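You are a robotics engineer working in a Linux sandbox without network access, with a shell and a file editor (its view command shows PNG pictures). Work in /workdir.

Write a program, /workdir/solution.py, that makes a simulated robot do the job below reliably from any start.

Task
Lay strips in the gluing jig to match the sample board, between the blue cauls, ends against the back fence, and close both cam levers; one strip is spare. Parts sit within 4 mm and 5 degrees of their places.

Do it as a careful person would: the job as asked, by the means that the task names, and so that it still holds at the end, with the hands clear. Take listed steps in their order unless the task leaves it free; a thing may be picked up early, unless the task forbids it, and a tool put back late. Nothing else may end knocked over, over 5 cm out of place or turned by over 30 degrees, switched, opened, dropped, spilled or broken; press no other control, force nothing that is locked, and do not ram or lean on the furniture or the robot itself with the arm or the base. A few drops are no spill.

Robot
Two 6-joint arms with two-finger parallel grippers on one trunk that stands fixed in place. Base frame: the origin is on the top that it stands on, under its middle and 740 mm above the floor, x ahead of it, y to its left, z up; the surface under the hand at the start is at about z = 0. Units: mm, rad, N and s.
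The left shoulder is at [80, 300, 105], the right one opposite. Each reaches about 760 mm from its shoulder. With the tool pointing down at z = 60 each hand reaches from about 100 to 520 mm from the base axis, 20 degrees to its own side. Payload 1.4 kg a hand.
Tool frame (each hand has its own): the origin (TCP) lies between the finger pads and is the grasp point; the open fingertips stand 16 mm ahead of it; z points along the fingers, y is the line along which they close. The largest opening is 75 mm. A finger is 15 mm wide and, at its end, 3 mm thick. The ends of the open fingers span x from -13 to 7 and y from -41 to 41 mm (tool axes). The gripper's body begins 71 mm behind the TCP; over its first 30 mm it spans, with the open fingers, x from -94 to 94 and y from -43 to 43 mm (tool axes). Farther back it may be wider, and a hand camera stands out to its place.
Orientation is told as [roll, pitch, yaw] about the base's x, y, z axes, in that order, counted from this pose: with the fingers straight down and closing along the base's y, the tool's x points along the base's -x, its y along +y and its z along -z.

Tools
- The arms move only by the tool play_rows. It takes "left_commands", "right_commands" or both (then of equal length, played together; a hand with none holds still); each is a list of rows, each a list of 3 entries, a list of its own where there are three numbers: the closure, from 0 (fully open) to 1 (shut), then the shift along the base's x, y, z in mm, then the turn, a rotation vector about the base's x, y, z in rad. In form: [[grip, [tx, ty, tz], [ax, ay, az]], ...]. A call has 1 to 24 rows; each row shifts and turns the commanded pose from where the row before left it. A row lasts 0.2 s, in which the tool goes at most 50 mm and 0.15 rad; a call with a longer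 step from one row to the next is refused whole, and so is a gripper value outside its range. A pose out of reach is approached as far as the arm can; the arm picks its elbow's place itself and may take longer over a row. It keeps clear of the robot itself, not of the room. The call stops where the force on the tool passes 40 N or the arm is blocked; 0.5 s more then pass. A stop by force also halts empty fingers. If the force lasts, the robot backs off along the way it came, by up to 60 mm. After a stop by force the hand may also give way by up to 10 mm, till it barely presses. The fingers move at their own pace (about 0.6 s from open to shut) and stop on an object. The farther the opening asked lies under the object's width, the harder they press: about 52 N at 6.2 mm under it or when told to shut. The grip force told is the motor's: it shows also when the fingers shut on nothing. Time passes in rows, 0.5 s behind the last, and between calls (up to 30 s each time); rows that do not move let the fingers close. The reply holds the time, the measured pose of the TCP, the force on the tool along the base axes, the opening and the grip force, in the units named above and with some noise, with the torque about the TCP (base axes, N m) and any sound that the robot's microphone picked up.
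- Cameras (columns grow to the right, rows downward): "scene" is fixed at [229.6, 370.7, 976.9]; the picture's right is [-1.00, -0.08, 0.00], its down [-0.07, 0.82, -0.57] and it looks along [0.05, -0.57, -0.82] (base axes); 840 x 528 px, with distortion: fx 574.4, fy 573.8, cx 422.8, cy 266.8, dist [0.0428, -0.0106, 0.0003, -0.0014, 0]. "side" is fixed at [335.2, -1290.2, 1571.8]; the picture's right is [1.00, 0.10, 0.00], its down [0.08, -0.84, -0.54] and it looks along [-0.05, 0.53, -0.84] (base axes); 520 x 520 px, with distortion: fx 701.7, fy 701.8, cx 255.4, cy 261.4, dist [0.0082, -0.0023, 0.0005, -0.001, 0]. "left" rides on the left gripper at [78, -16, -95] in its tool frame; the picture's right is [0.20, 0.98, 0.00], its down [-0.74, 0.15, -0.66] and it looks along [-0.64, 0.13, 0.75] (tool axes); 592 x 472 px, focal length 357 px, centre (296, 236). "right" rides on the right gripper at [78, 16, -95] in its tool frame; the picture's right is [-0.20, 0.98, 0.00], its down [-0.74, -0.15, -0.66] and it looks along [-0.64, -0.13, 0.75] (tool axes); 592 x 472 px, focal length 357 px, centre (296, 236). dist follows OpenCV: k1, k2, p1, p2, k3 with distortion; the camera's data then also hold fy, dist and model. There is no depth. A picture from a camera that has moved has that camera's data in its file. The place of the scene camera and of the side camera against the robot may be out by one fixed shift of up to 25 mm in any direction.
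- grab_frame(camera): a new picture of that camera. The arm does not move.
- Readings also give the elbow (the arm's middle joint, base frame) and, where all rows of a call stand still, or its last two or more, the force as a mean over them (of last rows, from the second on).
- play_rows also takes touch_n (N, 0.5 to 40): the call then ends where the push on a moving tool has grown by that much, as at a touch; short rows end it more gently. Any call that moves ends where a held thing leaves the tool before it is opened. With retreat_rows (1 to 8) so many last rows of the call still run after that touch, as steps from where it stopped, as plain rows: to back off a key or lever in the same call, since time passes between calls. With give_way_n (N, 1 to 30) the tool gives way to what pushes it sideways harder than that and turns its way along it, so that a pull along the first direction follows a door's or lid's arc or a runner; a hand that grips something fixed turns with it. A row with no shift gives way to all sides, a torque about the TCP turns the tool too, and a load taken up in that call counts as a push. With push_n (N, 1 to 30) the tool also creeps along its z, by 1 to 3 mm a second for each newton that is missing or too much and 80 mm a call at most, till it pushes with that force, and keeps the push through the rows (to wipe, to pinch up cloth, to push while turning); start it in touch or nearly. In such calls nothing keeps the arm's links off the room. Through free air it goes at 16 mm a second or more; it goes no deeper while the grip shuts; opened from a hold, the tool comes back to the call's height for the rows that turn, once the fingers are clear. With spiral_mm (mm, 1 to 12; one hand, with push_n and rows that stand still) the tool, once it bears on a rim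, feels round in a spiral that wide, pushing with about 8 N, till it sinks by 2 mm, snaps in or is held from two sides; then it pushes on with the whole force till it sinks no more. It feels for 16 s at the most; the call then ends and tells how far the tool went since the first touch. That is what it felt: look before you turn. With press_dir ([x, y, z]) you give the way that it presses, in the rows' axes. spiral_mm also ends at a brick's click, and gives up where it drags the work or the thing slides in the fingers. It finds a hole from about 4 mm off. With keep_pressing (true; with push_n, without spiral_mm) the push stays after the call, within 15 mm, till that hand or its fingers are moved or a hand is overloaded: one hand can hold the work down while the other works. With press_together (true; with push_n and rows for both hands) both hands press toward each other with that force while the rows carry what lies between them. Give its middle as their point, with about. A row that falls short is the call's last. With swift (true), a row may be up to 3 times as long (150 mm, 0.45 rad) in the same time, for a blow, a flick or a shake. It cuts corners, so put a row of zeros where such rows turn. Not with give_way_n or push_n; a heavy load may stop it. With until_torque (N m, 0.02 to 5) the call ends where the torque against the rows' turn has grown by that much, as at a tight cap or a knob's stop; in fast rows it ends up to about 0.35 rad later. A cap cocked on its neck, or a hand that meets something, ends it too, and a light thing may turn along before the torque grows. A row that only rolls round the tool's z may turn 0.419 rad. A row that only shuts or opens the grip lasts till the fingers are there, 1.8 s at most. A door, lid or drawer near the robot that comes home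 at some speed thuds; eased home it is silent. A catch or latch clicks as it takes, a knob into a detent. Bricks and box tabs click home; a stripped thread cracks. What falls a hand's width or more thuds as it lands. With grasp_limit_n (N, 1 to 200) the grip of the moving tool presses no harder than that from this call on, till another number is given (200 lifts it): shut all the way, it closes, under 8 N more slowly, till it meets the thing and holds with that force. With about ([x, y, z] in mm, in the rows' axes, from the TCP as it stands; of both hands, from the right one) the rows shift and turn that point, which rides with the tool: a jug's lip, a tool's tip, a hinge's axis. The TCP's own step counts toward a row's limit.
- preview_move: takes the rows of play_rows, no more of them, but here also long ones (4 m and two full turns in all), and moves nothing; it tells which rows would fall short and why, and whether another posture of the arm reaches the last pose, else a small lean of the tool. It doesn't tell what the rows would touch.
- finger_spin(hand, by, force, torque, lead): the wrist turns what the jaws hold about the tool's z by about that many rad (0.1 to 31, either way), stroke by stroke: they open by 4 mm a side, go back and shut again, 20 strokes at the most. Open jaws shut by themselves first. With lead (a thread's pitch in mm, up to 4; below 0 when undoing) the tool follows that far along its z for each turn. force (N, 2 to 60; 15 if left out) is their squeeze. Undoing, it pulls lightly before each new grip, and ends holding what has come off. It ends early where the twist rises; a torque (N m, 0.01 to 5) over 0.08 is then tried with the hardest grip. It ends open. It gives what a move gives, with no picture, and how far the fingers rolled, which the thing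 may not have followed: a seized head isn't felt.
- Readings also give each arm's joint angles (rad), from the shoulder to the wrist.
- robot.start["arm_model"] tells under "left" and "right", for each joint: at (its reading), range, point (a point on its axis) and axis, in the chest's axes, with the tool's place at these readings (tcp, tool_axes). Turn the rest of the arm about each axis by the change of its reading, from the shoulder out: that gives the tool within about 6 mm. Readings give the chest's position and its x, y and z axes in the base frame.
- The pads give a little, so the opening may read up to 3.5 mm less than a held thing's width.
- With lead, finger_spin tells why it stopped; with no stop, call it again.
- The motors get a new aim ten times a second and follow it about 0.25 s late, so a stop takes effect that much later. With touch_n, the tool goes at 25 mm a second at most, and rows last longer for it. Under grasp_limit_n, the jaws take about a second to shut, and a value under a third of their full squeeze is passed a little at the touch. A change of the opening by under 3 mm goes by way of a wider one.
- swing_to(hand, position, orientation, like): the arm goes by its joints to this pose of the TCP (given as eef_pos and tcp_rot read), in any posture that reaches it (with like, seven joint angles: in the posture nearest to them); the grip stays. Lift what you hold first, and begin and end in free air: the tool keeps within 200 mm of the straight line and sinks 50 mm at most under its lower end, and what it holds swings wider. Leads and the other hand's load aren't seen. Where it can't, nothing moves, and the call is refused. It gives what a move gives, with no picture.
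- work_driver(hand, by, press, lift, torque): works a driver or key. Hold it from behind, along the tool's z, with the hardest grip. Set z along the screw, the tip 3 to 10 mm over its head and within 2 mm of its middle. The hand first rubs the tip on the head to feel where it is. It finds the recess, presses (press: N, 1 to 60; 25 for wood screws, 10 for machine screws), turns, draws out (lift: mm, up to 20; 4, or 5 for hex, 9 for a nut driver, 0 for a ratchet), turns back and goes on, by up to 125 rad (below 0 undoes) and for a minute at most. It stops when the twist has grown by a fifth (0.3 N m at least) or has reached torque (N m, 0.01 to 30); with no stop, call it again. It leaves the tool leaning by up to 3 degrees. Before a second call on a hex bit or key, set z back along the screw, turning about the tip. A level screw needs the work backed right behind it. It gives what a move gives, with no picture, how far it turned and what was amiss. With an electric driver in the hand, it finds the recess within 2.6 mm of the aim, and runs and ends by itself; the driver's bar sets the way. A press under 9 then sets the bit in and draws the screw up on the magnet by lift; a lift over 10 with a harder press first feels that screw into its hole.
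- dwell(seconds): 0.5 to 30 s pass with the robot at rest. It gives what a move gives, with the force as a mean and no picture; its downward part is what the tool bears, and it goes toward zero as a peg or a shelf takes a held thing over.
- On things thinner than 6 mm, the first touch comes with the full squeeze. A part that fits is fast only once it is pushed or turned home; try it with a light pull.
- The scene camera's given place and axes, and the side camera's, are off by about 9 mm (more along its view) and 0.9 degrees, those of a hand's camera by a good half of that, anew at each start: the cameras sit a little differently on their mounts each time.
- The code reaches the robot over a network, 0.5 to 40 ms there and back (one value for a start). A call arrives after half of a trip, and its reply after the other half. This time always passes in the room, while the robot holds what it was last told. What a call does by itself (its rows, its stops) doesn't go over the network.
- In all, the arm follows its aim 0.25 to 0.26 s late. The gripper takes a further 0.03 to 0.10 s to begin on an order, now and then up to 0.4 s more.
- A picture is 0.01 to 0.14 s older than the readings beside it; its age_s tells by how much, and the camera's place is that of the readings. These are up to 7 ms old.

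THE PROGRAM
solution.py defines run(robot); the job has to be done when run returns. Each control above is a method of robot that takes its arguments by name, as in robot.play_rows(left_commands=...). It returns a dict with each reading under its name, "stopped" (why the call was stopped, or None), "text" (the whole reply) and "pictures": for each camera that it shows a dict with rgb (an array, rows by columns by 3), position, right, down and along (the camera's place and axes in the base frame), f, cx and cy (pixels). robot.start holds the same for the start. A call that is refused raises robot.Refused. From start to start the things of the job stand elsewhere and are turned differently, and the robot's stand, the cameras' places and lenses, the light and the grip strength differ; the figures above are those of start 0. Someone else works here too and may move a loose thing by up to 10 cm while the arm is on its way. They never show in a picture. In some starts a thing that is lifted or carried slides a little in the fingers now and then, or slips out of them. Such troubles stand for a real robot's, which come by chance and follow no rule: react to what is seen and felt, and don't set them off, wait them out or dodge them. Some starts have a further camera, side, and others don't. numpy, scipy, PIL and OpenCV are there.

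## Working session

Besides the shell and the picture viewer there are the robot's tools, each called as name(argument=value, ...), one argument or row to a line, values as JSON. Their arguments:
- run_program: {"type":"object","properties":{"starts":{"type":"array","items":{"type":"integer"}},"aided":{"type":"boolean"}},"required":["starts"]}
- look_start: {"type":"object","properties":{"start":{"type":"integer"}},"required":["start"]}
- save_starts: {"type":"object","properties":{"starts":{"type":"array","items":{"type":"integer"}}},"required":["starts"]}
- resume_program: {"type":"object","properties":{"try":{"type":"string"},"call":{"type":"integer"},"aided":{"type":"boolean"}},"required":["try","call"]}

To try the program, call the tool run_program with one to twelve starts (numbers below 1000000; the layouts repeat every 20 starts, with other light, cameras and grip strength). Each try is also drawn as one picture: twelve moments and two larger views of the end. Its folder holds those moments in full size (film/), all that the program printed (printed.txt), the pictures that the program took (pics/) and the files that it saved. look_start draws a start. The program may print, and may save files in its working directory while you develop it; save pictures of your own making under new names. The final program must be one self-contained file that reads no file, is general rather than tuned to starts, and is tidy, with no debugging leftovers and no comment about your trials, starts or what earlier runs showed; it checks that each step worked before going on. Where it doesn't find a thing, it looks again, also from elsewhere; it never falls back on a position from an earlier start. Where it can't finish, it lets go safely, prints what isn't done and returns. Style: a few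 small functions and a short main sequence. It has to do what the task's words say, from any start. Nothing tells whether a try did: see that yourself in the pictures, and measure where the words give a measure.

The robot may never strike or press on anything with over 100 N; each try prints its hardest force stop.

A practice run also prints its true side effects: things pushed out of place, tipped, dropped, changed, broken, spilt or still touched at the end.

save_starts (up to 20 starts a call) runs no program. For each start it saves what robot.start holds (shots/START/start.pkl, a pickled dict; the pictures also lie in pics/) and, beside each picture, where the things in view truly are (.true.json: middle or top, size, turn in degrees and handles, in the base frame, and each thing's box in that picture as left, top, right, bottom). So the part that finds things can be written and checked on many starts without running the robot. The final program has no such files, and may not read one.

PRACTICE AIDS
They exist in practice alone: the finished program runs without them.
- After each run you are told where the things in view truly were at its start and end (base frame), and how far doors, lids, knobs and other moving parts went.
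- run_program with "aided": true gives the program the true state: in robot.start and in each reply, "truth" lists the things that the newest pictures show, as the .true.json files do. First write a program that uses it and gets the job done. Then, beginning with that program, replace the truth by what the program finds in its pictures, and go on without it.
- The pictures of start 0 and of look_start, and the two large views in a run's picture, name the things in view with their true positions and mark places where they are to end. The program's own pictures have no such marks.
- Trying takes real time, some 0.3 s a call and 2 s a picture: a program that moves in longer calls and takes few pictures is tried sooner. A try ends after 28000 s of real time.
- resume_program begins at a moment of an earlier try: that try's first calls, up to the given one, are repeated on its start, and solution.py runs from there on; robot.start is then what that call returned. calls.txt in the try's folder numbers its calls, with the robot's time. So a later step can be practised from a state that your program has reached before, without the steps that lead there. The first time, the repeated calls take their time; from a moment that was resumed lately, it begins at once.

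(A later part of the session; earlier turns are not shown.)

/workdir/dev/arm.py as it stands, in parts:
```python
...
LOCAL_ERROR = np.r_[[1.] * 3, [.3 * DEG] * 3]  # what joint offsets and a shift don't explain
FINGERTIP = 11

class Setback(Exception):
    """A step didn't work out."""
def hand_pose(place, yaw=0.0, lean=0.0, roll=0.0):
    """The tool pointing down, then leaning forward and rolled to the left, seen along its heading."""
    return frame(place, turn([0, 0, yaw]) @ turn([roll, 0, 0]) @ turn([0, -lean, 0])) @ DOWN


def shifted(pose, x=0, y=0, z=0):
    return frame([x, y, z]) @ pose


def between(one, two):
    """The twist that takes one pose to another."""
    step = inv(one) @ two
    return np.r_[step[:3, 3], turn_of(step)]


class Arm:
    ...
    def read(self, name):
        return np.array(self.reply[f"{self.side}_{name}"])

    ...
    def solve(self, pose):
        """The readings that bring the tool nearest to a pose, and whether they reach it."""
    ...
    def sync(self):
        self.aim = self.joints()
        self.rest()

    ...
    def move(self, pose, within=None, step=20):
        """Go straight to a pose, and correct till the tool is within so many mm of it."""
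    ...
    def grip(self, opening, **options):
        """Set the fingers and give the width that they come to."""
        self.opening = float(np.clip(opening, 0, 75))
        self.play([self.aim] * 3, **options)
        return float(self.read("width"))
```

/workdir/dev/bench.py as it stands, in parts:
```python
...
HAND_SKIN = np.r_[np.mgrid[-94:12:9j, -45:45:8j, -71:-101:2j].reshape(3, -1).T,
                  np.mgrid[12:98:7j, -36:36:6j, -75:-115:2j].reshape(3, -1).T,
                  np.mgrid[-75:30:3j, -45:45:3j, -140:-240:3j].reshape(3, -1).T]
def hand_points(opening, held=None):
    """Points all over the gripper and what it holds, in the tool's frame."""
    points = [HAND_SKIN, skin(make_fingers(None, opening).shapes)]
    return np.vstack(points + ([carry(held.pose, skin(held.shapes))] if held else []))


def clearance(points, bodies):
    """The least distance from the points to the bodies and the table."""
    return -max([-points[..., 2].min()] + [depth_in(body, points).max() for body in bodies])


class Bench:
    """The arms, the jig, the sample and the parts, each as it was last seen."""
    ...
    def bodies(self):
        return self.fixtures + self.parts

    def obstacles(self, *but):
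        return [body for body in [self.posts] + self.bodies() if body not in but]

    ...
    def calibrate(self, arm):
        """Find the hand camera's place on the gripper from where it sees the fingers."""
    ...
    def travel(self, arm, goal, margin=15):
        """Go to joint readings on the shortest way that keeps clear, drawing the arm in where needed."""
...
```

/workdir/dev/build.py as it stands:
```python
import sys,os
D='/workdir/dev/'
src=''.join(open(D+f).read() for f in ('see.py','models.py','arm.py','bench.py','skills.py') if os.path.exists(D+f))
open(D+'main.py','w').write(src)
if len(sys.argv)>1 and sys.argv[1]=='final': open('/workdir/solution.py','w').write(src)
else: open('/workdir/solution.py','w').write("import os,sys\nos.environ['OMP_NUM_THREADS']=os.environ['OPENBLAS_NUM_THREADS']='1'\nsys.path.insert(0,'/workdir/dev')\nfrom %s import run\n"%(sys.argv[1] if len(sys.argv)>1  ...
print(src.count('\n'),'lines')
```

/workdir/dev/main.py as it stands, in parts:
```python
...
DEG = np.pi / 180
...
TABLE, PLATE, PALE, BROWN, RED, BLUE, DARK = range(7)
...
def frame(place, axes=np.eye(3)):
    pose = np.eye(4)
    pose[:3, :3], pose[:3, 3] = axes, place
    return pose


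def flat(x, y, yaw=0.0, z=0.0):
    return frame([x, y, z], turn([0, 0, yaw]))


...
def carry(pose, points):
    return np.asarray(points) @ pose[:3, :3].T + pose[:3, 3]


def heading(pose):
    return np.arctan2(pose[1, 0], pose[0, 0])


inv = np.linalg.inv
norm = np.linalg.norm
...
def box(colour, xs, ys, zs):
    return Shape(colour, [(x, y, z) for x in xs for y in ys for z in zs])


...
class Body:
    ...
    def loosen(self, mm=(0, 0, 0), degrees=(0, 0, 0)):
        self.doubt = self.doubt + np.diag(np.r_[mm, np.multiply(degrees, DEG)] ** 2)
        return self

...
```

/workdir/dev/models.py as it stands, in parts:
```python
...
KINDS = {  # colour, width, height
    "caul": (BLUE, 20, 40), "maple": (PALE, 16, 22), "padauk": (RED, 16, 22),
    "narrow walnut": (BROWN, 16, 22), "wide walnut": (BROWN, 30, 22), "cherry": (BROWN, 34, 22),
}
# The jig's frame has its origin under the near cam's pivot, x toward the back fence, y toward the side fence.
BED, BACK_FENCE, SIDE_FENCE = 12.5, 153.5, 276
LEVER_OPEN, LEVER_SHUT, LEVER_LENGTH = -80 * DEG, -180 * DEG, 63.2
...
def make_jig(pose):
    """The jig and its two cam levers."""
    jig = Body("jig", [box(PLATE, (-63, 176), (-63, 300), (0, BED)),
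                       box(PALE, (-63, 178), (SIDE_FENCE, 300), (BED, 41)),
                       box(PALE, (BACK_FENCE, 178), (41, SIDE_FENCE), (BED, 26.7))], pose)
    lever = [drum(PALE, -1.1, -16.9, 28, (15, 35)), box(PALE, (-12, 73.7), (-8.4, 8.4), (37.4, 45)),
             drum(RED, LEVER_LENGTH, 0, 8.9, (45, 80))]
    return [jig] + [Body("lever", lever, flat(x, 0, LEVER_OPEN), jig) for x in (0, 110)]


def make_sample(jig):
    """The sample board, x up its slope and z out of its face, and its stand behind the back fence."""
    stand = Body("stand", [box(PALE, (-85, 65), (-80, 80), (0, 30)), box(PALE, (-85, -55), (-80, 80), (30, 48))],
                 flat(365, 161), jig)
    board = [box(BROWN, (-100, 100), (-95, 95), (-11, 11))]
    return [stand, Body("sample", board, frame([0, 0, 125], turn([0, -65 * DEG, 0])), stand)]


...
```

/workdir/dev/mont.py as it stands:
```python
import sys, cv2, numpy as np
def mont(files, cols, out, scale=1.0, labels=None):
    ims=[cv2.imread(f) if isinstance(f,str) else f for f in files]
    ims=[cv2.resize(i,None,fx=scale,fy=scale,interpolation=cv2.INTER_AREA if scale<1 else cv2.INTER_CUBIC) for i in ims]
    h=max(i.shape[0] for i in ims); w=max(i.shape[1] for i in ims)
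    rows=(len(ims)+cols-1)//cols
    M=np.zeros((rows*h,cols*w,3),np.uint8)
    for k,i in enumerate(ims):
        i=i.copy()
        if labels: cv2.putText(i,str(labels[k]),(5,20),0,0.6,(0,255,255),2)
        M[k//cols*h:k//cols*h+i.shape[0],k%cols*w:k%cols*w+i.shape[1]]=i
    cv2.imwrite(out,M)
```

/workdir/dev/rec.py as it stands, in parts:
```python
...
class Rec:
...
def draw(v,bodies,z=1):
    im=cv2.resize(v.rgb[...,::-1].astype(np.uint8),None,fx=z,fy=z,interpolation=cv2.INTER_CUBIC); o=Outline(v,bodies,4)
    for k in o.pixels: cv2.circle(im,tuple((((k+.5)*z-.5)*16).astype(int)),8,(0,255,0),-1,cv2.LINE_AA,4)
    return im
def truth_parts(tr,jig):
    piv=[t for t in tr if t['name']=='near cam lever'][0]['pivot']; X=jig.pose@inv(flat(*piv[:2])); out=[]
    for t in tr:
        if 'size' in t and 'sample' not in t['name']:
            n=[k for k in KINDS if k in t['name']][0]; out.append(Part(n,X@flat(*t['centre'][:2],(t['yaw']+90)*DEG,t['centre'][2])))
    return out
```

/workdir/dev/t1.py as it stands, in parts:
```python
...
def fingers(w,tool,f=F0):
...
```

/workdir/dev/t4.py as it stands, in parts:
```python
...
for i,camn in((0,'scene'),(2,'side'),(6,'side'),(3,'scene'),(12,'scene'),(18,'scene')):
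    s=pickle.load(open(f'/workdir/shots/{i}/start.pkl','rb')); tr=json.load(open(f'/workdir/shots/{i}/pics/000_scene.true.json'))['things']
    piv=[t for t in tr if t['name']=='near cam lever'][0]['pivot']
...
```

View /workdir/view/a.png

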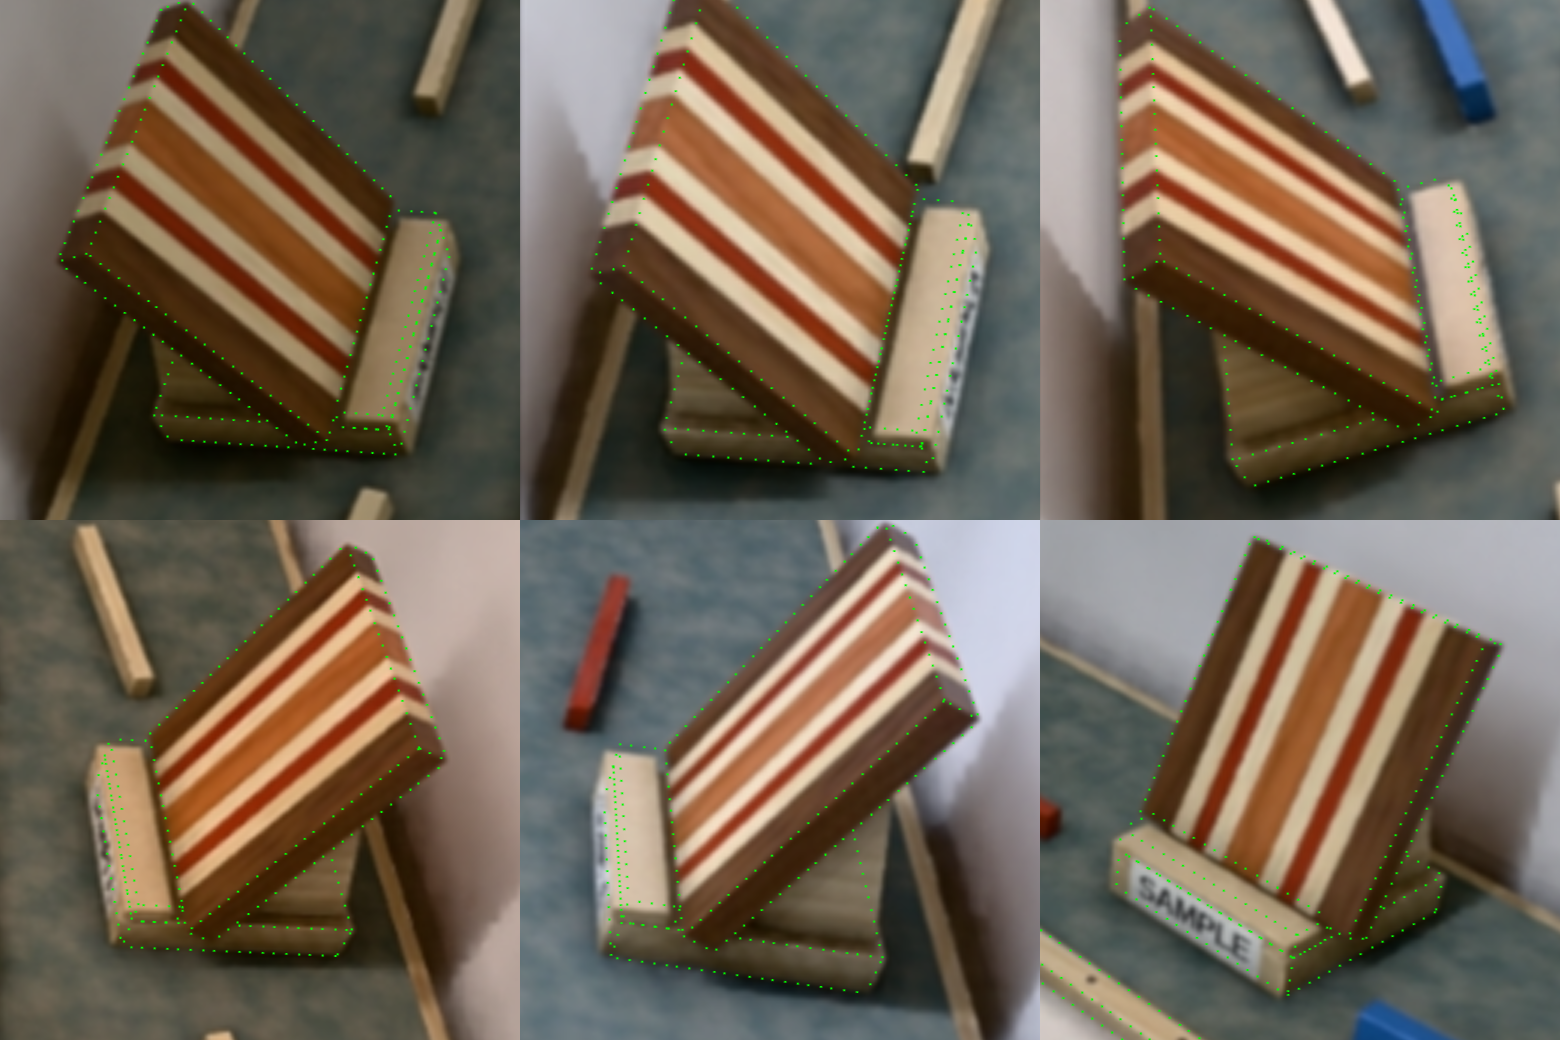

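```bash
cd /workdir/dev; python3 - <<'EOF'
s=open('models.py').read()
s=s.replace('''[box(PALE, (-85, 65), (-80, 80), (0, 30)), box(PALE, (-85, -55), (-80, 80), (30, 48))],
                 flat(365, 161), jig)''','''[box(PALE, (-89, 65), (-80, 80), (0, 30)), box(PALE, (-89, -54), (-80, 80), (30, 51)),
                           box(PALE, (30, 62), (-65, 65), (30, 150))], flat(365, 161), jig)''')
open('models.py','w').write(s)
s=open('arm.py').read()
s=s.replace("FINGERTIP = 11","FINGERTIP = 13.5")
open('arm.py','w').write(s)
EOF
cat > skills.py <<'EOF'


# ---------------------------------------------------------------- picking and laying

def grip_pose(part, back, lean, roll=0.0):
    """The tool's pose in a part's frame, gripping it so far behind its middle."""
    depth = 16 if part.name == "caul" else 18
    return hand_pose([-back, 0, part.height / 2 - depth + FINGERTIP], 0, lean, roll)


def plan_grasp(bench, arm, part, goal=None):
    """The easiest grasp that reaches the part, keeps clear, and can set it down at the goal."""
    options = sorted((abs(back) / 25 + abs(lean - 3) / 8 + abs(roll) / 3, flip, back, lean, roll)
                     for flip in (0, np.pi) for back in (-60, -40, -20, 0, 20, 40, 60, 80)
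                     for lean in (-10, 0, 10, 18, 26) for roll in (-20, -10, 0, 10, 20))
    others, best = bench.obstacles(part), (np.inf, None)
    hands = [(part.width + extra, hand_points(part.width + extra)) for extra in (28, 20, 14, 10)]
    for cost, flip, back, lean, roll in options:
        if cost >= best[0]:
            break
        pose = part.pose @ flat(0, 0, flip) @ grip_pose(part, back, lean * DEG, roll * DEG)
        if not all(arm.solve(shifted(pose, z=z))[1] for z in (part.height + 12, 0)):
            continue
        if goal is not None:
            there = goal @ grip_pose(part, back, lean * DEG)
            if not arm.solve(shifted(there, z=45))[1] or clearance(carry(there, HAND_SKIN), [bench.posts]) < 20:
                continue
        room, opening = max((min((opening - part.width) / 2, clearance(carry(pose, points), others, -9)), opening)
                            for opening, points in hands)
        cost += max(0, 9 - room) ** 2 / 8
        if room > 1 and cost < best[0]:
            best = cost, (flat(0, 0, flip), grip_pose(part, back, lean * DEG, roll * DEG), opening)
    return best


def pick(bench, arm, part, goal):
    """Take a part up, looking at it twice on the way."""
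    _, (flip, grip, opening) = plan_grasp(bench, arm, part, goal)
    arm.opening = 75
    bench.travel(arm, arm.solve(shifted(part.pose @ flip @ flat(-40, 0) @ grip, z=85))[0])
    bench.look(arm)
    _, (flip, grip, opening) = plan_grasp(bench, arm, part, goal)
    part.pose = part.pose @ flip
    arm.opening = opening
    arm.move(shifted(part.pose @ grip, z=part.height + 12))
    bench.look(arm)
    arm.move(shifted(part.pose @ grip, z=part.height + 6), within=2)
    arm.move(part.pose @ grip, within=2)
    width = arm.grip(0)
    if not -4.5 < width - part.width < 2:
        raise Setback(f"the fingers closed to {width:.0f} mm on the {part.name}")
    local = inv(arm.pose()) @ part.pose
    along = local[:3, 0] * [1, 0, 1] / norm(local[[0, 2], 0])
    part.pose = frame(local[:3, 3] * [1, 0, 1], np.transpose([along, [0, 1, 0], np.cross(along, [0, 1, 0])]))
    part.parent, part.doubt, arm.held = arm.tool, np.zeros((6, 6)), part
    part.loosen((2, .4, 1.5), (.7, 1.5, .4))
    arm.move(shifted(arm.pose(), z=50), step=25)


def let_go(arm):
    """Open just enough to leave the held part where it is."""
    part = arm.held
    world = part.world()
    arm.held, part.parent, part.doubt = None, None, np.zeros((6, 6))
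    part.pose = flat(*world[:2, 3], heading(world), part.rest + part.height / 2)
    part.loosen((3, 2, 0), (0, 0, 1))
    arm.grip(part.width + 7)


def lay(bench, arm, slot, gap):
    """Lower the held part beside its slot, slide it against the back fence and let go."""
    part = arm.held

    def holding(x, z):
        return slot @ frame([x, -gap, z]) @ inv(part.pose)

    bench.travel(arm, arm.solve(holding(-12, 50))[0])
    bench.look(arm)
    arm.move(holding(-12, 42), within=2)
    arm.move(holding(-12, 4), within=1.5)
    bench.look(arm)
    arm.move(holding(-8, -.5), step=10)
    arm.move(holding(5, -.5), step=8)
    part.rest = BED
    let_go(arm)
    arm.move(shifted(arm.pose(), z=48))


def push_home(bench, arm, part, slot):
    """Push a laid part sideways against its neighbour with the shut fingers."""
    roll = 14 * DEG if part.width < part.height else 0
    arm.grip(0)
    bench.look(arm)
    gap = -(inv(slot) @ part.pose)[1, 3]

    def tip(y, z):
        return slot @ hand_pose([-9, y - part.width / 2 - 2.5, z - part.height / 2], roll=roll) @ frame([0, 0, -FINGERTIP])

    arm.move(tip(-gap - 8, part.height + 10), within=2)
    arm.move(tip(-gap - 7, 4), within=2)
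    arm.move(tip(3, 4), step=8)
    arm.move(tip(-5, 5))
    arm.move(tip(-8, 60))
    part.pose = slot
    part.loosen((2, 2, 0), (0, 0, 1))
    bench.look(arm)
EOF
python3 - <<'EOF'
s=open('/workdir/dev/bench.py').read()
s=s.replace('''def clearance(points, bodies):
    """The least distance from the points to the bodies and the table."""
    return -max([-points[..., 2].min()]''','''def clearance(points, bodies, table=0):
    """The least distance from the points to the bodies and the table."""
    return -max([table - points[..., 2].min()]''')
open('/workdir/dev/bench.py','w').write(s)
EOF
cat > e2.py <<'EOF'
from rec import *
ORDER=['caul','wide walnut','maple','padauk','maple','cherry','maple','padauk','maple','wide walnut','caul']
def run(robot):
    robot=Rec(robot); b=Bench(robot); tr=robot.start['truth']
    try: go(robot,b,tr)
    finally: pickle.dump(robot.log,open('log.pkl','wb'))
def go(robot,b,tr):
    piv=[t for t in tr if t['name']=='near cam lever'][0]['pivot']
    b.fixtures=make_jig(flat(*piv[:2])); jig=b.fixtures[0]; b.fixtures+=make_sample(jig)
    a=b.arms[1] if piv[1]<0 else b.arms[0]; a.sync(); k=[0]; look0=b.look; cur=[None]
    def look(a,**kw):
        p=a.pose(); v=look0(a,**kw); k[0]+=1; cv2.imwrite(f'o{k[0]:02}.png',draw(v,b.bodies()+[v.fingers])); s=''
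        if cur[0] is not None:
            c=cur[0]; w=c.world(); t=min([t for t in robot.last['truth'] if 'size' in t],key=lambda t:norm(w[:3,3]-t['centre']))
            s=f"{c.share:.2f} est {w[:3,3]} {heading(w)/DEG:.1f} true {t['centre']} {t['yaw']} {t.get('tilt','')} slot {(inv(cur[1])@np.r_[t['centre'],1])[:3]}"
        print(k[0],robot.n,between(p,a.pose())*[1,1,1,57,57,57],s); return v
    b.look=look
    def at(x,y,z,**kw): return jig.pose@hand_pose([x,y,z],**kw)
    b.travel(a,a.solve(at(-10,150,120,lean=5*DEG))[0]); b.calibrate(a); b.look(a)
    b.parts=truth_parts(robot.grab_frame(camera='scene')['truth'],jig)
    y=SIDE_FENCE; top=28.5; loose=list(b.parts); cur.append(0)
    for name in ORDER[:4]:
        _,w,h=KINDS[name]; slot=jig.pose@flat(BACK_FENCE-100,y-w/2,0,BED+h/2); y-=w
        c=[(plan_grasp(b,a,p,slot)[0],i) for i,p in enumerate(loose) if p.name==name]; print(name,c); part=loose.pop(min(c)[1]); cur[:]=part,slot
        pick(b,a,part,slot); print('  width',a.read('width'))
        lay(b,a,slot,9+.25*max(0,top-(24 if name=='caul' else 4))); top=h
        push_home(b,a,part,slot)
EOF
python3 build.py e2
```

```text
861 lines
```

run_program(
  starts=[0],
  aided=true,
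)

```text
start 0: the program ran to its end; ended at 217 s after 146 calls; force stops 0; side effects: none; picture: runs/007_start0/film.png
truly, at the start (base frame, mm): blue caul middle [277.0, 19.0, 20.0], turned -5.0 degrees; wide walnut strip middle [279.0, -656.0, 11.0], turned 2.0 degrees; narrow maple strip middle [341.0, 13.0, 11.0], turned 2.0 degrees; narrow padauk strip middle [381.0, -635.0, 11.0], turned 179.0 degrees; narrow maple strip middle [584.0, -38.0, 11.0], turned -8.0 degrees; wide cherry strip middle [150.0, -34.0, 11.0], turned -16.0 degrees; narrow maple strip middle [117.0, -522.0, 11.0], turned 35.0 degrees; narrow padauk strip middle [450.0, 7.0, 11.0], turned 7.0 degrees; narrow maple strip middle [603.0, -562.0, 11.0], turned -3.0 degrees; wide walnut strip middle [392.0, 36.0, 11.0], turned 4.0 degrees; blue caul middle [427.0, -627.0, 20.0], turned 1.0 degrees; narrow walnut strip middle [335.0, -625.0, 11.0], turned 1.0 degrees; near cam lever middle [279.0, -430.0, 31.0], turned to 0.0 degrees (shut 0.0, open 100.0); far cam lever middle [389.0, -430.0, 31.0], turned to 0.0 degrees (shut 0.0, open 100.0)
truly, at the end (base frame, mm): blue caul middle [340.0, -150.0, 32.0], turned -90.0 degrees; wide walnut strip middle [339.0, -175.0, 23.0], turned 90.0 degrees; narrow maple strip middle [340.0, -198.0, 23.0], turned -90.0 degrees; narrow padauk strip middle [381.0, -635.0, 11.0], turned 179.0 degrees; narrow maple strip middle [584.0, -38.0, 11.0], turned -8.0 degrees; wide cherry strip middle [150.0, -34.0, 11.0], turned -16.0 degrees; narrow maple strip middle [117.0, -522.0, 11.0], turned 35.0 degrees; narrow padauk strip middle [340.0, -214.0, 23.0], turned 90.0 degrees; narrow maple strip middle [603.0, -562.0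, 11.0], turned -3.0 degrees; wide walnut strip middle [392.0, 36.0, 11.0], turned 4.0 degrees; blue caul middle [427.0, -627.0, 20.0], turned 1.0 degrees; near cam lever middle [279.0, -430.0, 31.0], turned to 0.0 degrees (shut 0.0, open 100.0); far cam lever middle [389.0, -430.0, 31.0], turned to 0.0 degrees (shut 0.0, open 100.0); striped sample board middle [653.0, -255.0, 125.0], turned -90.0 degrees; narrow walnut strip middle [335.0, -625.0, 11.0], turned 1.0 degrees
truly, parts that move: near cam lever turns from 0 (shut) to 100 (open) degrees: 0 at the start, 0 to 0 on the way, 0 at the end; far cam lever turns from 0 (shut) to 100 (open) degrees: 0 at the start, 0 to 0 on the way, 0 at the end
5 est [ 278.6 -656.1   11. ] 92.0 true [279.0, -656.0, 11.0] 2.0 0 slot [ -62.5 -481.   -12.5]
9 44 [ 0.7  0.5  0.9  0.2  0.3 -0.3] 0.85 est [ 277.8 -659.1   11. ] -87.7 true [279.0, -656.0, 11.0] 2.0 0 slot [ -62.5 -481.   -12.5]
  width 29.4
10 56 [-0.8 -1.9 -2.  -0.1 -0.3  0.1] 0.86 est [ 333.4 -193.1   75. ] -0.4 true [329.0, -191.0, 75.0] 89.0 1 slot [-12.5 -16.   51.5]
11 65 [ 0.6  0.2 -0.2  0.2 -0.  -0.1] 0.86 est [ 329.1 -193.    26.1] 0.1 true [325.0, -191.0, 26.0] 90.0 3 slot [-16.5 -16.    2.5]
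12 71 [ 0.3  0.4 -0.4 -0.1  0.1 -0.2] 0.80 est [ 343.3 -192.2   23.5] 0.5 true [339.0, -190.0, 23.0] 90.0 0 slot [ -2.5 -15.   -0.5]
13 78 [-0.7  0.6  0.3 -0.2 -0.1 -0.2] 0.89 est [ 338.7 -176.1   23.5] 0.5 true [339.0, -175.0, 23.0] 90.0 0 slot [-2.5  0.  -0.5]
maple [(0.375, 0), (8.408333333333333, 2), (0.375, 4), (np.float64(8.295394347548141), 6)]
14 80 [-0.7  0.7  1.   0.5  0.2  0.5] 0.85 est [341.   13.2  11. ] 92.5 true [341.0, 13.0, 11.0] 2.0 0 slot [ -0.5 211.  -12.5]
15 82 [0.6 0.2 0.1 0.2 0.3 0. ] 0.82 est [340.5  14.9  11. ] 92.4 true [341.0, 13.0, 11.0] 2.0 0 slot [ -0.5 211.  -12.5]
  width 15.2
16 92 [ 0.  -0.8 -0.7 -0.7 -0.6 -0.6] 0.85 est [ 328.1 -213.3   72.7] 1.2 true [325.0, -212.0, 73.0] -89.0 0 slot [-16.5 -14.   49.5]
17 95 [-0.1 -1.3  0.1 -0.1 -0.   0.3] 0.81 est [ 330.6 -212.3   27.6] -0.4 true [328.0, -210.0, 29.0] -91.0 1 slot [-13.5 -12.    5.5]
18 101 [-1.3  0.2  0.2  0.1 -0.1  0. ] 0.78 est [ 342.9 -210.4   23.5] 0.0 true [340.0, -209.0, 23.0] -90.0 0 slot [ -1.5 -11.   -0.5]
19 109 [ 0.7  0.7 -0.3  0.1  0.2 -0.2] 0.82 est [ 340.  -199.2   23.5] 0.1 true [340.0, -198.0, 23.0] -90.0 0 slot [-1.5  0.  -0.5]
padauk [(1.375, 0), (1.175, 4)]
20 111 [ 2.2  0.5  0.3 -0.3  0.5  0.4] 0.80 est [450.6   7.9  11. ] 96.8 true [450.0, 7.0, 11.0] 7.0 0 slot [108.5 221.  -12.5]
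21 113 [ 1.6 -0.2 -0.6 -0.   0.2 -0.1] 0.76 est [450.8   7.7  11. ] -83.3 true [450.0, 7.0, 11.0] 7.0 0 slot [108.5 221.  -12.5]
  width 15.1
22 125 [-2.6 -0.1  0.8  0.1 -0.8 -0.1] 0.83 est [ 332.8 -229.8   73.8] 0.4 true [329.0, -228.0, 74.0] 90.0 1 slot [-12.5 -14.   50.5]
23 131 [ 0.2  0.3  0.1  0.   0.2 -0.2] 0.80 est [ 330.1 -227.2   27.2] 0.1 true [327.0, -226.0, 28.0] 90.0 1 slot [-14.5 -12.    4.5]
24 137 [-0.9 -0.1  0.1 -0.2 -0.2  0. ] 0.78 est [ 340.3 -226.6   23.5] -0.2 true [340.0, -225.0, 23.0] 90.0 0 slot [ -1.5 -11.   -0.5]
25 146 [-0.5 -0.9 -0.2  0.2  0.1 -0. ] 0.85 est [ 339.2 -215.    23.5] 0.4 true [340.0, -214.0, 23.0] 90.0 0 slot [-1.5  0.  -0.5]
```

```bash
cd /workdir; python3 -c "
import sys; sys.path.insert(0,'dev')
from mont import mont
mont([f'runs/007_start0/o{k:02}.png' for k in (20,21,22,23,24,25)],3,'view/a.png',.95)"; ls runs/007_start0 runs/007_start0/pics | head -60 | tr '\n' ' '; head -12 runs/007_start0/printed.txt
```

```text
runs/007_start0: calls.txt film film.png log.pkl o01.png o02.png o03.png o04.png o05.png o06.png o07.png o08.png o09.png o10.png o11.png o12.png o13.png o14.png o15.png o16.png o17.png o18.png o19.png o20.png o21.png o22.png o23.png o24.png o25.png pics printed.txt solution.py  runs/007_start0/pics: 000_left.json 000_left.png 000_right.json 000_right.png 000_scene.json 000_scene.png 000_side.json 000_side.png 005_right.json 005_right.png 007_right.json 007_right.png 008_right.json 008_right.png 009_scene.json 009_scene.png 011_right.json 011_right.png 014_right.json 014_right.png 026_right.json 026_right.png 032_right.json 032_right.png 040_right.json 1 7 [-1.   2.2  0.6  1.1 -3.4 -1.5] 
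caul [(0.375, 0), (2.875, 10)]
2 10 [-1.7  1.1  1.4  0.4  0.6  0.1] 0.88 est [276.8  18.8  20. ] 84.7 true [277.0, 19.0, 20.0] -5.0 0 slot [-64.5 169.  -12.5]
3 12 [ 1.3 -0.3 -0.2  0.1  0.2  0. ] 0.88 est [276.4  20.   20. ] 84.6 true [277.0, 19.0, 20.0] -5.0 0 slot [-64.5 169.  -12.5]
  width 19.5
4 22 [-0.3  0.5 -0.8 -0.6 -0.  -0.6] 0.75 est [ 330.7 -160.1   82.5] 1.4 true [328.0, -160.0, 83.0] -89.0 1 slot [-13.5 -10.   50.5]
5 27 [ 0.3 -0.9 -0.1 -0.  -0.1  0.3] 0.72 est [ 329.9 -161.4   35.8] -0.1 true [327.0, -161.0, 37.0] -90.0 1 slot [-14.5 -11.    4.5]
6 33 [-1.  -0.4  0.  -0.1 -0.1  0.1] 0.65 est [ 342.6 -159.1   32.5] 0.5 true [340.0, -159.0, 32.0] -90.0 0 slot [-1.5 -9.  -0.5]
7 40 [ 1.4 -0.1 -1.5  0.1  0.3 -0.3] 0.88 est [ 339.5 -152.1   32.5] 0.7 true [340.0, -151.0, 32.0] -89.0 0 slot [-1.5 -1.  -0.5]
wide walnut [(0.375, 0), (0.875, 8)]
8 42 [-0.2 -1.9  2.3 -0.2  0.   0.4] 0.85 est [ 278.6 -656.1   11. ] 92.0 true [279.0, -656.0, 11.0] 2.0 0 slot [ -62.5 -481.   -12.5]
9 44 [ 0.7  0.5  0.9  0.2  0.3 -0.3] 0.85 est [ 277.8 -659.1   11. ] -87.7 true [279.0, -656.0, 11.0] 2.0 0 slot [ -62.5 -481.   -12.5]
```

View /workdir/view/a.png

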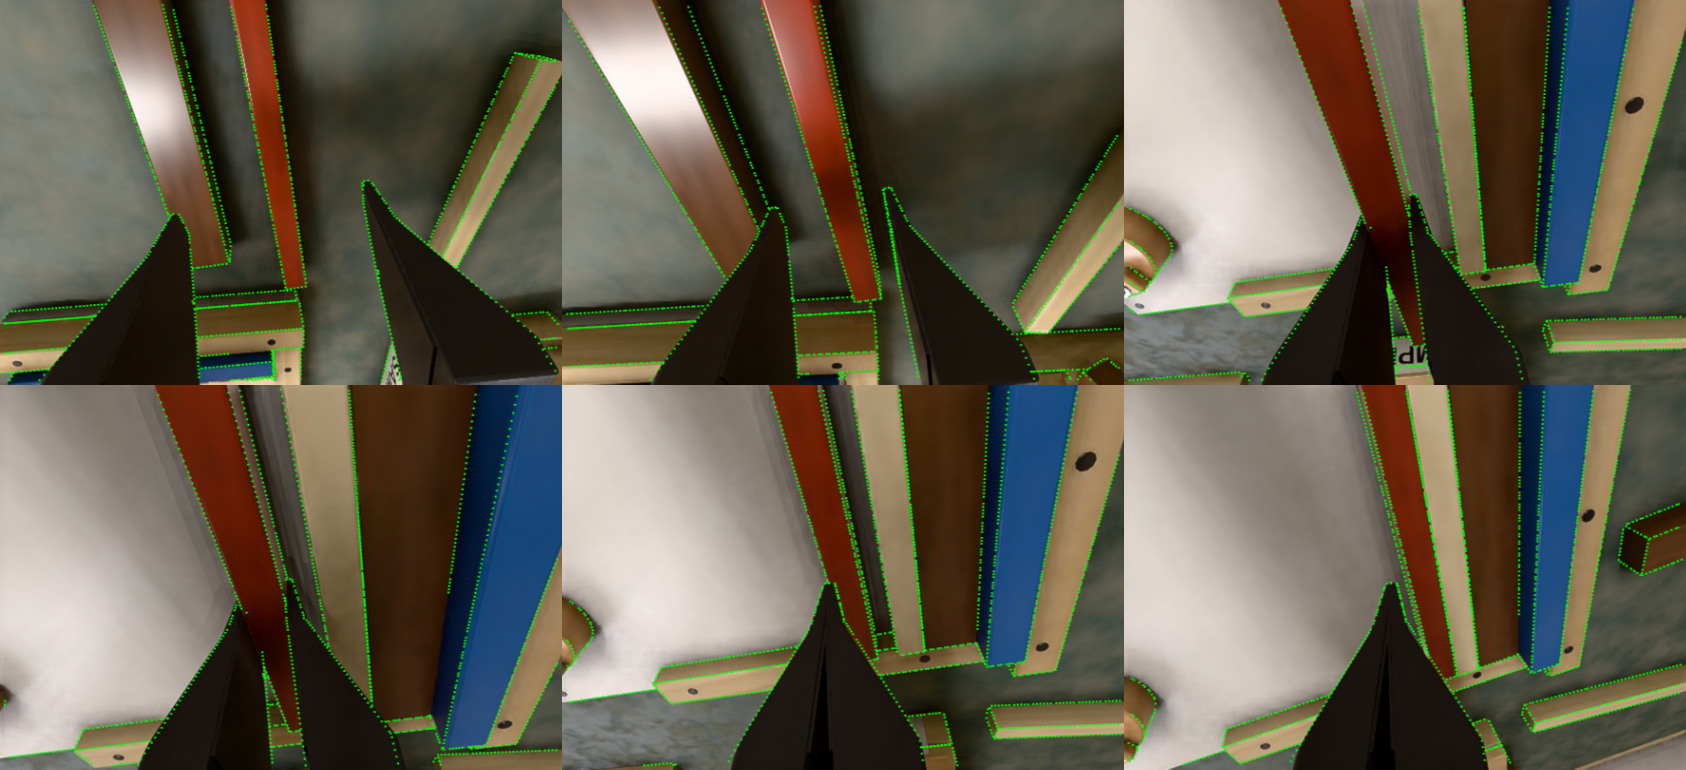

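```bash
cd /workdir/dev; python3 - <<'EOF'
import json
print([(i,[t for t in json.load(open(f'/workdir/shots/{i}/pics/000_scene.true.json'))['things'] if t['name']=='near cam lever'][0]['pivot'][:2]) for i in range(20)])
s=open('models.py').read()
s=s.replace("BED, BACK_FENCE, SIDE_FENCE = 12.5, 153.5, 276","BED, BACK_FENCE, SIDE_FENCE = 12, 152, 276")
s=s.replace('''[box(PLATE, (-63, 176), (-63, 300), (0, BED)),
                       box(PALE, (-63, 178), (SIDE_FENCE, 300), (BED, 41)),
                       box(PALE, (BACK_FENCE, 178), (41, SIDE_FENCE), (BED, 26.7))]''','''[box(PLATE, (-64, 176), (-64, 300), (0, BED)),
                       box(PALE, (-64, 176), (SIDE_FENCE, 300), (BED, 40)),
                       box(PALE, (BACK_FENCE, 176), (41, SIDE_FENCE), (BED, 26))]''')
open('models.py','w').write(s)
s=open('e2.py').read()
s=s.replace("ORDER[:4]","ORDER").replace("print(k[0],robot.n,between(p,a.pose())*[1,1,1,57,57,57],s); return v","L.append(f'{k[0]} {robot.n} {between(p,a.pose())*[1,1,1,57,57,57]} {s}'); open('looks.txt','w').write('\\n'.join(L)); return v").replace("def run(","L=[]\ndef run(").replace("; print(name,c)","; print(name,np.round(min(c)[0],1),end=' ')").replace("print('  width',a.read('width'))","print(a.read('width'),end='; ')")
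s+='''    cur[0]=None; print('calls',robot.n)
    for lever in b.fixtures[1:3]:
        def hp(ang,z=75): return jig.pose@hand_pose(carry(flat(*lever.pose[:2,3],ang),[LEVER_LENGTH,0,z]))
        a.opening=50; b.travel(a,a.solve(hp(LEVER_OPEN,115))[0]); b.look(a); a.move(hp(LEVER_OPEN,105),2); a.move(hp(LEVER_OPEN),2); print('w',a.grip(0,grasp_limit_n=6))
        for ang in np.arange(-95,-200,-10):
            a.move(hp(ang*DEG),step=10); p=carry(inv(lever.parent.pose),a.pose()[:3,3])-lever.pose[:3,3]
            print(ang,round(np.arctan2(p[1],p[0])/DEG),round(np.hypot(*p[:2])),a.read('force'),a.read('width'),[l for l in a.reply['text'].split('\\n') if 'sound' in l or 'click' in l])
            if norm(a.read('force'))>25: break
        a.sync(); a.grip(40); a.move(shifted(a.pose(),z=45)); lever.pose=flat(*lever.pose[:2,3],LEVER_SHUT); b.look(a)
'''
open('e2.py','w').write(s)
EOF
python3 build.py e2
```

```text
[(0, [288.0, -416.0]), (1, [288.0, -366.0]), (2, [288.0, -266.0]), (3, [288.0, -316.0]), (4, [288.0, -366.0]), (5, [288.0, -366.0]), (6, [288.0, 134.0]), (7, [238.0, -366.0]), (8, [188.0, -416.0]), (9, [288.0, -316.0]), (10, [288.0, -366.0]), (11, [238.0, -366.0]), (12, [288.0, -366.0]), (13, [288.0, -366.0]), (14, [238.0, 184.0]), (15, [238.0, -366.0]), (16, [288.0, 134.0]), (17, [288.0, 134.0]), (18, [288.0, 134.0]), (19, [288.0, 134.0])]
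861 lines
```

run_program(
  starts=[0],
  aided=true,
)

```text
start 0: the program crashed; ended at 556 s after 345 calls; force stops 1, the hardest at 42 N; side effects: gj strip4 is still touched; gj strip9 is still touched; picture: runs/008_start0/film.png
truly, at the start (base frame, mm): blue caul middle [277.0, 19.0, 20.0], turned -5.0 degrees; wide walnut strip middle [279.0, -656.0, 11.0], turned 2.0 degrees; narrow maple strip middle [341.0, 13.0, 11.0], turned 2.0 degrees; narrow padauk strip middle [381.0, -635.0, 11.0], turned 179.0 degrees; narrow maple strip middle [584.0, -38.0, 11.0], turned -8.0 degrees; wide cherry strip middle [150.0, -34.0, 11.0], turned -16.0 degrees; narrow maple strip middle [117.0, -522.0, 11.0], turned 35.0 degrees; narrow padauk strip middle [450.0, 7.0, 11.0], turned 7.0 degrees; narrow maple strip middle [603.0, -562.0, 11.0], turned -3.0 degrees; wide walnut strip middle [392.0, 36.0, 11.0], turned 4.0 degrees; blue caul middle [427.0, -627.0, 20.0], turned 1.0 degrees; narrow walnut strip middle [335.0, -625.0, 11.0], turned 1.0 degrees; near cam lever middle [279.0, -430.0, 31.0], turned to 0.0 degrees (shut 0.0, open 100.0); far cam lever middle [389.0, -430.0, 31.0], turned to 0.0 degrees (shut 0.0, open 100.0)
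truly, at the end (base frame, mm): blue caul middle [298.0, -161.0, 34.0], turned -90.0 degrees; wide walnut strip middle [324.0, -189.0, 23.0], turned 90.0 degrees; narrow maple strip middle [335.0, -212.0, 23.0], turned -90.0 degrees; narrow padauk strip middle [329.0, -228.0, 23.0], turned -90.0 degrees; narrow maple strip middle [326.0, -332.0, 20.0], turned -91.0 degrees; wide cherry strip middle [332.0, -269.0, 23.0], turned -90.0 degrees; narrow maple strip middle [334.0, -244.0, 23.0], turned 90.0 degrees; narrow padauk strip middle [335.0, -310.0, 23.0], turned 90.0 degrees; narrow maple strip middle [335.0, -294.0, 23.0], turned -90.0 degrees; wide walnut strip middle [326.0, -349.0, 39.0], turned -90.0 degrees; blue caul middle [427.0, -627.0, 20.0], turned 1.0 degrees; far cam lever middle [385.0, -404.0, 31.0], turned to 100.0 degrees (shut 0.0, open 100.0); near cam lever middle [279.0, -430.0, 31.0], turned to 0.0 degrees (shut 0.0, open 100.0); narrow walnut strip middle [335.0, -625.0, 11.0], turned 1.0 degrees; striped sample board middle [653.0, -255.0, 125.0], turned -90.0 degrees
truly, parts that move: near cam lever turns from 0 (shut) to 100 (open) degrees: 0 at the start, 0 to 0 on the way, 0 at the end; far cam lever turns from 0 (shut) to 100 (open) degrees: 0 at the start, 0 to 100 on the way, 100 at the end
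caul 0.4 19.5; wide walnut 0.4 29.5; maple 0.4 15.1; padauk 1.4 15.1; maple 0.4 15.1; cherry 0.4 33.4; maple 8.3 15.3; padauk 1.2 15.0; maple 9.2 15.1; wide walnut 0.9 29.5; Traceback (most recent call last):
  File "<frozen runpy>", line 203, in _run_module_as_main
  File "<frozen runpy>", line 88, in _run_code
  File "/workdir/dev/e2.py", line 6, in run
    try: go(robot,b,tr)
         ~~^^^^^^^^^^^^
  File "/workdir/dev/e2.py", line 27, in go
    lay(b,a,slot,9+.25*max(0,top-(24 if name=='caul' else 4))); top=h
    ~~~^^^^^^^^^^^^^^^^^^^^^^^^^^^^^^^^^^^^^^^^^^^^^^^^^^^^^^^
  File "/workdir/dev/main.py", line 837, in lay
    arm.move(holding(-8, -.5), step=10)
    ~~~~~~~~^^^^^^^^^^^^^^^^^^^^^^^^^^^
  File "/workdir/dev/main.py", line 652, in move
    self.follow(path, step)
    ~~~~~~~~~~~^^^^^^^^^^^^
  File "/workdir/dev/main.py", line 644, in follow
    self.play(aims + aims[-1:])
    ~~~~~~~~~^^^^^^^^^^^^^^^^^^
  File "/workdir/dev/main.py", line 626, in play
    raise Setback(f"the {self.side} arm stopped: {trouble}")
main.Setback: the right arm stopped: stopped in row 4 (right hand): the force on the tool passed its limit at 42 N (the readings are from after the stop); the commanded pose is now the measured one
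```

```bash
cd /workdir; sed -n '26,70p' runs/008_start0/looks.txt | cut -c1-170
```

```text
26 148 [ 0.9 -2.4 -0.3 -0.1 -0.1  0.7] 0.76 est [ 114.5 -522.3   11. ] 124.9 true [117.0, -522.0, 11.0] 35.0 0 slot [-223. -292.  -12.]
27 150 [0.3 0.1 0.7 0.  0.  0.1] 0.85 est [ 115.8 -523.5   11. ] -54.9 true [117.0, -522.0, 11.0] 35.0 0 slot [-223. -292.  -12.]
28 156 [-1.3  0.  -0.3  0.2 -0.1 -0.6] 0.83 est [ 331.  -244.6   73.7] 1.5 true [329.0, -243.0, 75.0] 91.0 1 slot [-11. -13.  52.]
29 161 [-0.2  0.3 -0.5 -0.2  0.2 -0. ] 0.79 est [ 328.  -242.4   27. ] 0.2 true [326.0, -240.0, 28.0] 89.0 1 slot [-14. -10.   5.]
30 167 [-0.3  0.8  0.7  0.1 -0.2 -0.3] 0.77 est [ 340.9 -243.5   23. ] 0.6 true [339.0, -241.0, 23.0] 90.0 0 slot [ -1. -11.   0.]
31 174 [ 0.1  0.3 -0.   0.2  0.2 -0.1] 0.80 est [ 337.2 -231.6   23. ] 0.5 true [339.0, -230.0, 23.0] 90.0 0 slot [-1.  0.  0.]
32 176 [ 0.4  4.2  1.7  0.1 -0.5  0.9] 0.74 est [147.8 -34.   11. ] 74.7 true [150.0, -34.0, 11.0] -16.0 0 slot [-190.  221.  -12.]
33 178 [ 0.  -0.9  0.2 -0.2 -0.1 -0.2] 0.79 est [149.1 -32.8  11. ] 74.5 true [150.0, -34.0, 11.0] -16.0 0 slot [-190.  221.  -12.]
34 186 [-0.2 -1.9 -2.1  0.3  0.2 -0.5] 0.85 est [ 325.5 -273.8   73.6] 0.7 true [324.0, -273.0, 74.0] -90.0 0 slot [-16. -18.  51.]
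35 194 [-0.7 -0.3  0.2 -0.   0.2  0. ] 0.80 est [ 329.6 -268.9   27.6] 0.1 true [329.0, -268.0, 28.0] -91.0 1 slot [-11. -13.   5.]
36 200 [-0.2  0.7  0.4  0.1 -0.2 -0. ] 0.78 est [ 335.4 -268.2   23. ] 0.0 true [337.0, -268.0, 23.0] -91.0 0 slot [ -3. -13.   0.]
37 206 [-0.   0.3  0.3 -0.  -0.   0.2] 0.86 est [ 335.9 -255.4   23. ] 0.4 true [338.0, -255.0, 23.0] -90.0 0 slot [-2.  0.  0.]
38 208 [ 1.8 -1.9 -0.8 -0.1  0.3 -0. ] 0.04 est [ 599.1 -558.9   11. ] 87.0 true [603.0, -562.0, 11.0] -3.0 0 slot [ 263. -282.  -12.]
39 210 [ 0.1 -0.  -0.2 -0.1 -0.   0.2] 0.27 est [ 598.6 -558.6   11. ] 87.7 true [603.0, -562.0, 11.0] -3.0 0 slot [ 263. -282.  -12.]
40 225 [-2.2  0.8  1.5  0.3 -0.6  0.3] 0.85 est [ 318.7 -294.2   72.7] 0.8 true [317.0, -295.0, 74.0] -89.0 1 slot [-23. -15.  51.]
41 228 [ 0.9  0.5 -1.  -0.1 -0.1 -0.2] 0.81 est [ 327.1 -293.    28.2] 0.1 true [327.0, -293.0, 29.0] -90.0 1 slot [-13. -13.   6.]
42 234 [-0.8  1.2  1.1  0.1  0.2 -0.1] 0.78 est [ 340.9 -292.7   23. ] 0.1 true [340.0, -293.0, 23.0] -90.0 0 slot [  0. -13.   0.]
43 241 [ 1.2 -0.7 -1.   0.2  0.2 -0.1] 0.71 est [ 338.  -281.2   23. ] 0.2 true [340.0, -281.0, 23.0] -90.0 0 slot [ 0. -1.  0.]
44 243 [ 1.6 -1.9 -0.4 -0.9  0.6  0.3] 0.79 est [448.    8.2  11. ] 96.7 true [450.0, 7.0, 11.0] 7.0 0 slot [110. 303. -12.]
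45 245 [ 1.7 -0.3 -0.4 -0.1  0.5 -0.3] 0.77 est [448.5   8.6  11. ] -83.0 true [450.0, 7.0, 11.0] 7.0 0 slot [110. 303. -12.]
46 252 [-2.7  1.7  1.   0.7 -1.2  0.3] 0.86 est [ 330.7 -310.    78.9] -0.8 true [330.0, -310.0, 81.0] 89.0 2 slot [-10. -14.  58.]
47 259 [ 1.4 -0.6  0.4  0.1 -0.2  0.1] 0.79 est [ 326.3 -309.7   25.9] -0.0 true [327.0, -310.0, 28.0] 90.0 1 slot [-13. -14.   5.]
48 265 [ 0.1 -0.8  0.2 -0.1 -0.3 -0. ] 0.74 est [ 339.3 -310.1   23. ] -0.1 true [340.0, -310.0, 23.0] 90.0 0 slot [  0. -14.   0.]
49 273 [-2.8  1.   0.1  0.1  0.3 -0.4] 0.86 est [ 338.1 -295.9   23. ] 0.1 true [340.0, -296.0, 23.0] 90.0 0 slot [0. 0. 0.]
50 275 [ 0.  -0.5 -1.6 -0.3  0.4  0.2] 0.21 est [580.9 -39.   11. ] 82.8 true [584.0, -38.0, 11.0] -8.0 0 slot [244. 274. -12.]
51 280 [-0.6 -0.2  0.1 -0.6 -0.1 -0.2] 0.81 est [584.  -37.5  11. ] -97.7 true [584.0, -38.0, 11.0] -8.0 0 slot [244. 274. -12.]
52 294 [ 2.2  3.9  0.4  0.7 -0.7 -0.5] 0.81 est [ 325.1 -321.5   69.4] 0.4 true [326.0, -323.0, 70.0] 90.0 2 slot [-14. -11.  47.]
53 301 [ 0.  -0.1 -2.2 -0.   0.  -0.3] 0.68 est [ 322.7 -324.7   40. ] 0.7 true [324.0, -328.0, 44.0] 90.0 1 slot [-16. -16.  21.]
54 307 [-0.8 -1.5  1.7  0.2  0.1  0.6] 0.18 est [ 328.9 -330.2   23. ] -0.6 true [322.0, -341.0, 20.0] 93.0 90 slot [-18. -29.  -3.]
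55 318 [-0.1 -1.9  0.9  0.2  0.3 -0.1] 0.32 est [ 340.  -313.7   23. ] -0.4 true [335.0, -310.0, 23.0] 90.0 0 slot [-5.  2.  0.]
56 320 [ 0.6  0.1 -0.3 -1.2  0.2  0.2] 0.85 est [389.9  37.3  11. ] 94.7 true [392.0, 36.0, 11.0] 4.0 0 slot [ 52. 371. -12.]
57 322 [ 0.4 -0.2  0.4 -0.  -0.  -0. ] 0.82 est [389.7  38.9  11. ] 94.6 true [392.0, 36.0, 11.0] 4.0 0 slot [ 52. 371. -12.]
58 335 [-1.   1.1  0.1  1.  -0.2 -0. ] 0.75 est [ 324.6 -348.7   72.6] 0.7 true [322.0, -349.0, 74.0] -89.0 0 slot [-18. -14.  51.]
59 343 [-1.7  0.1 -2.6 -0.4  0.7 -0.3] 0.77 est [ 323.4 -347.5   34.9] 1.1 true [324.0, -349.0, 38.0] -90.0 1 slot [-16. -14.  15.]
```

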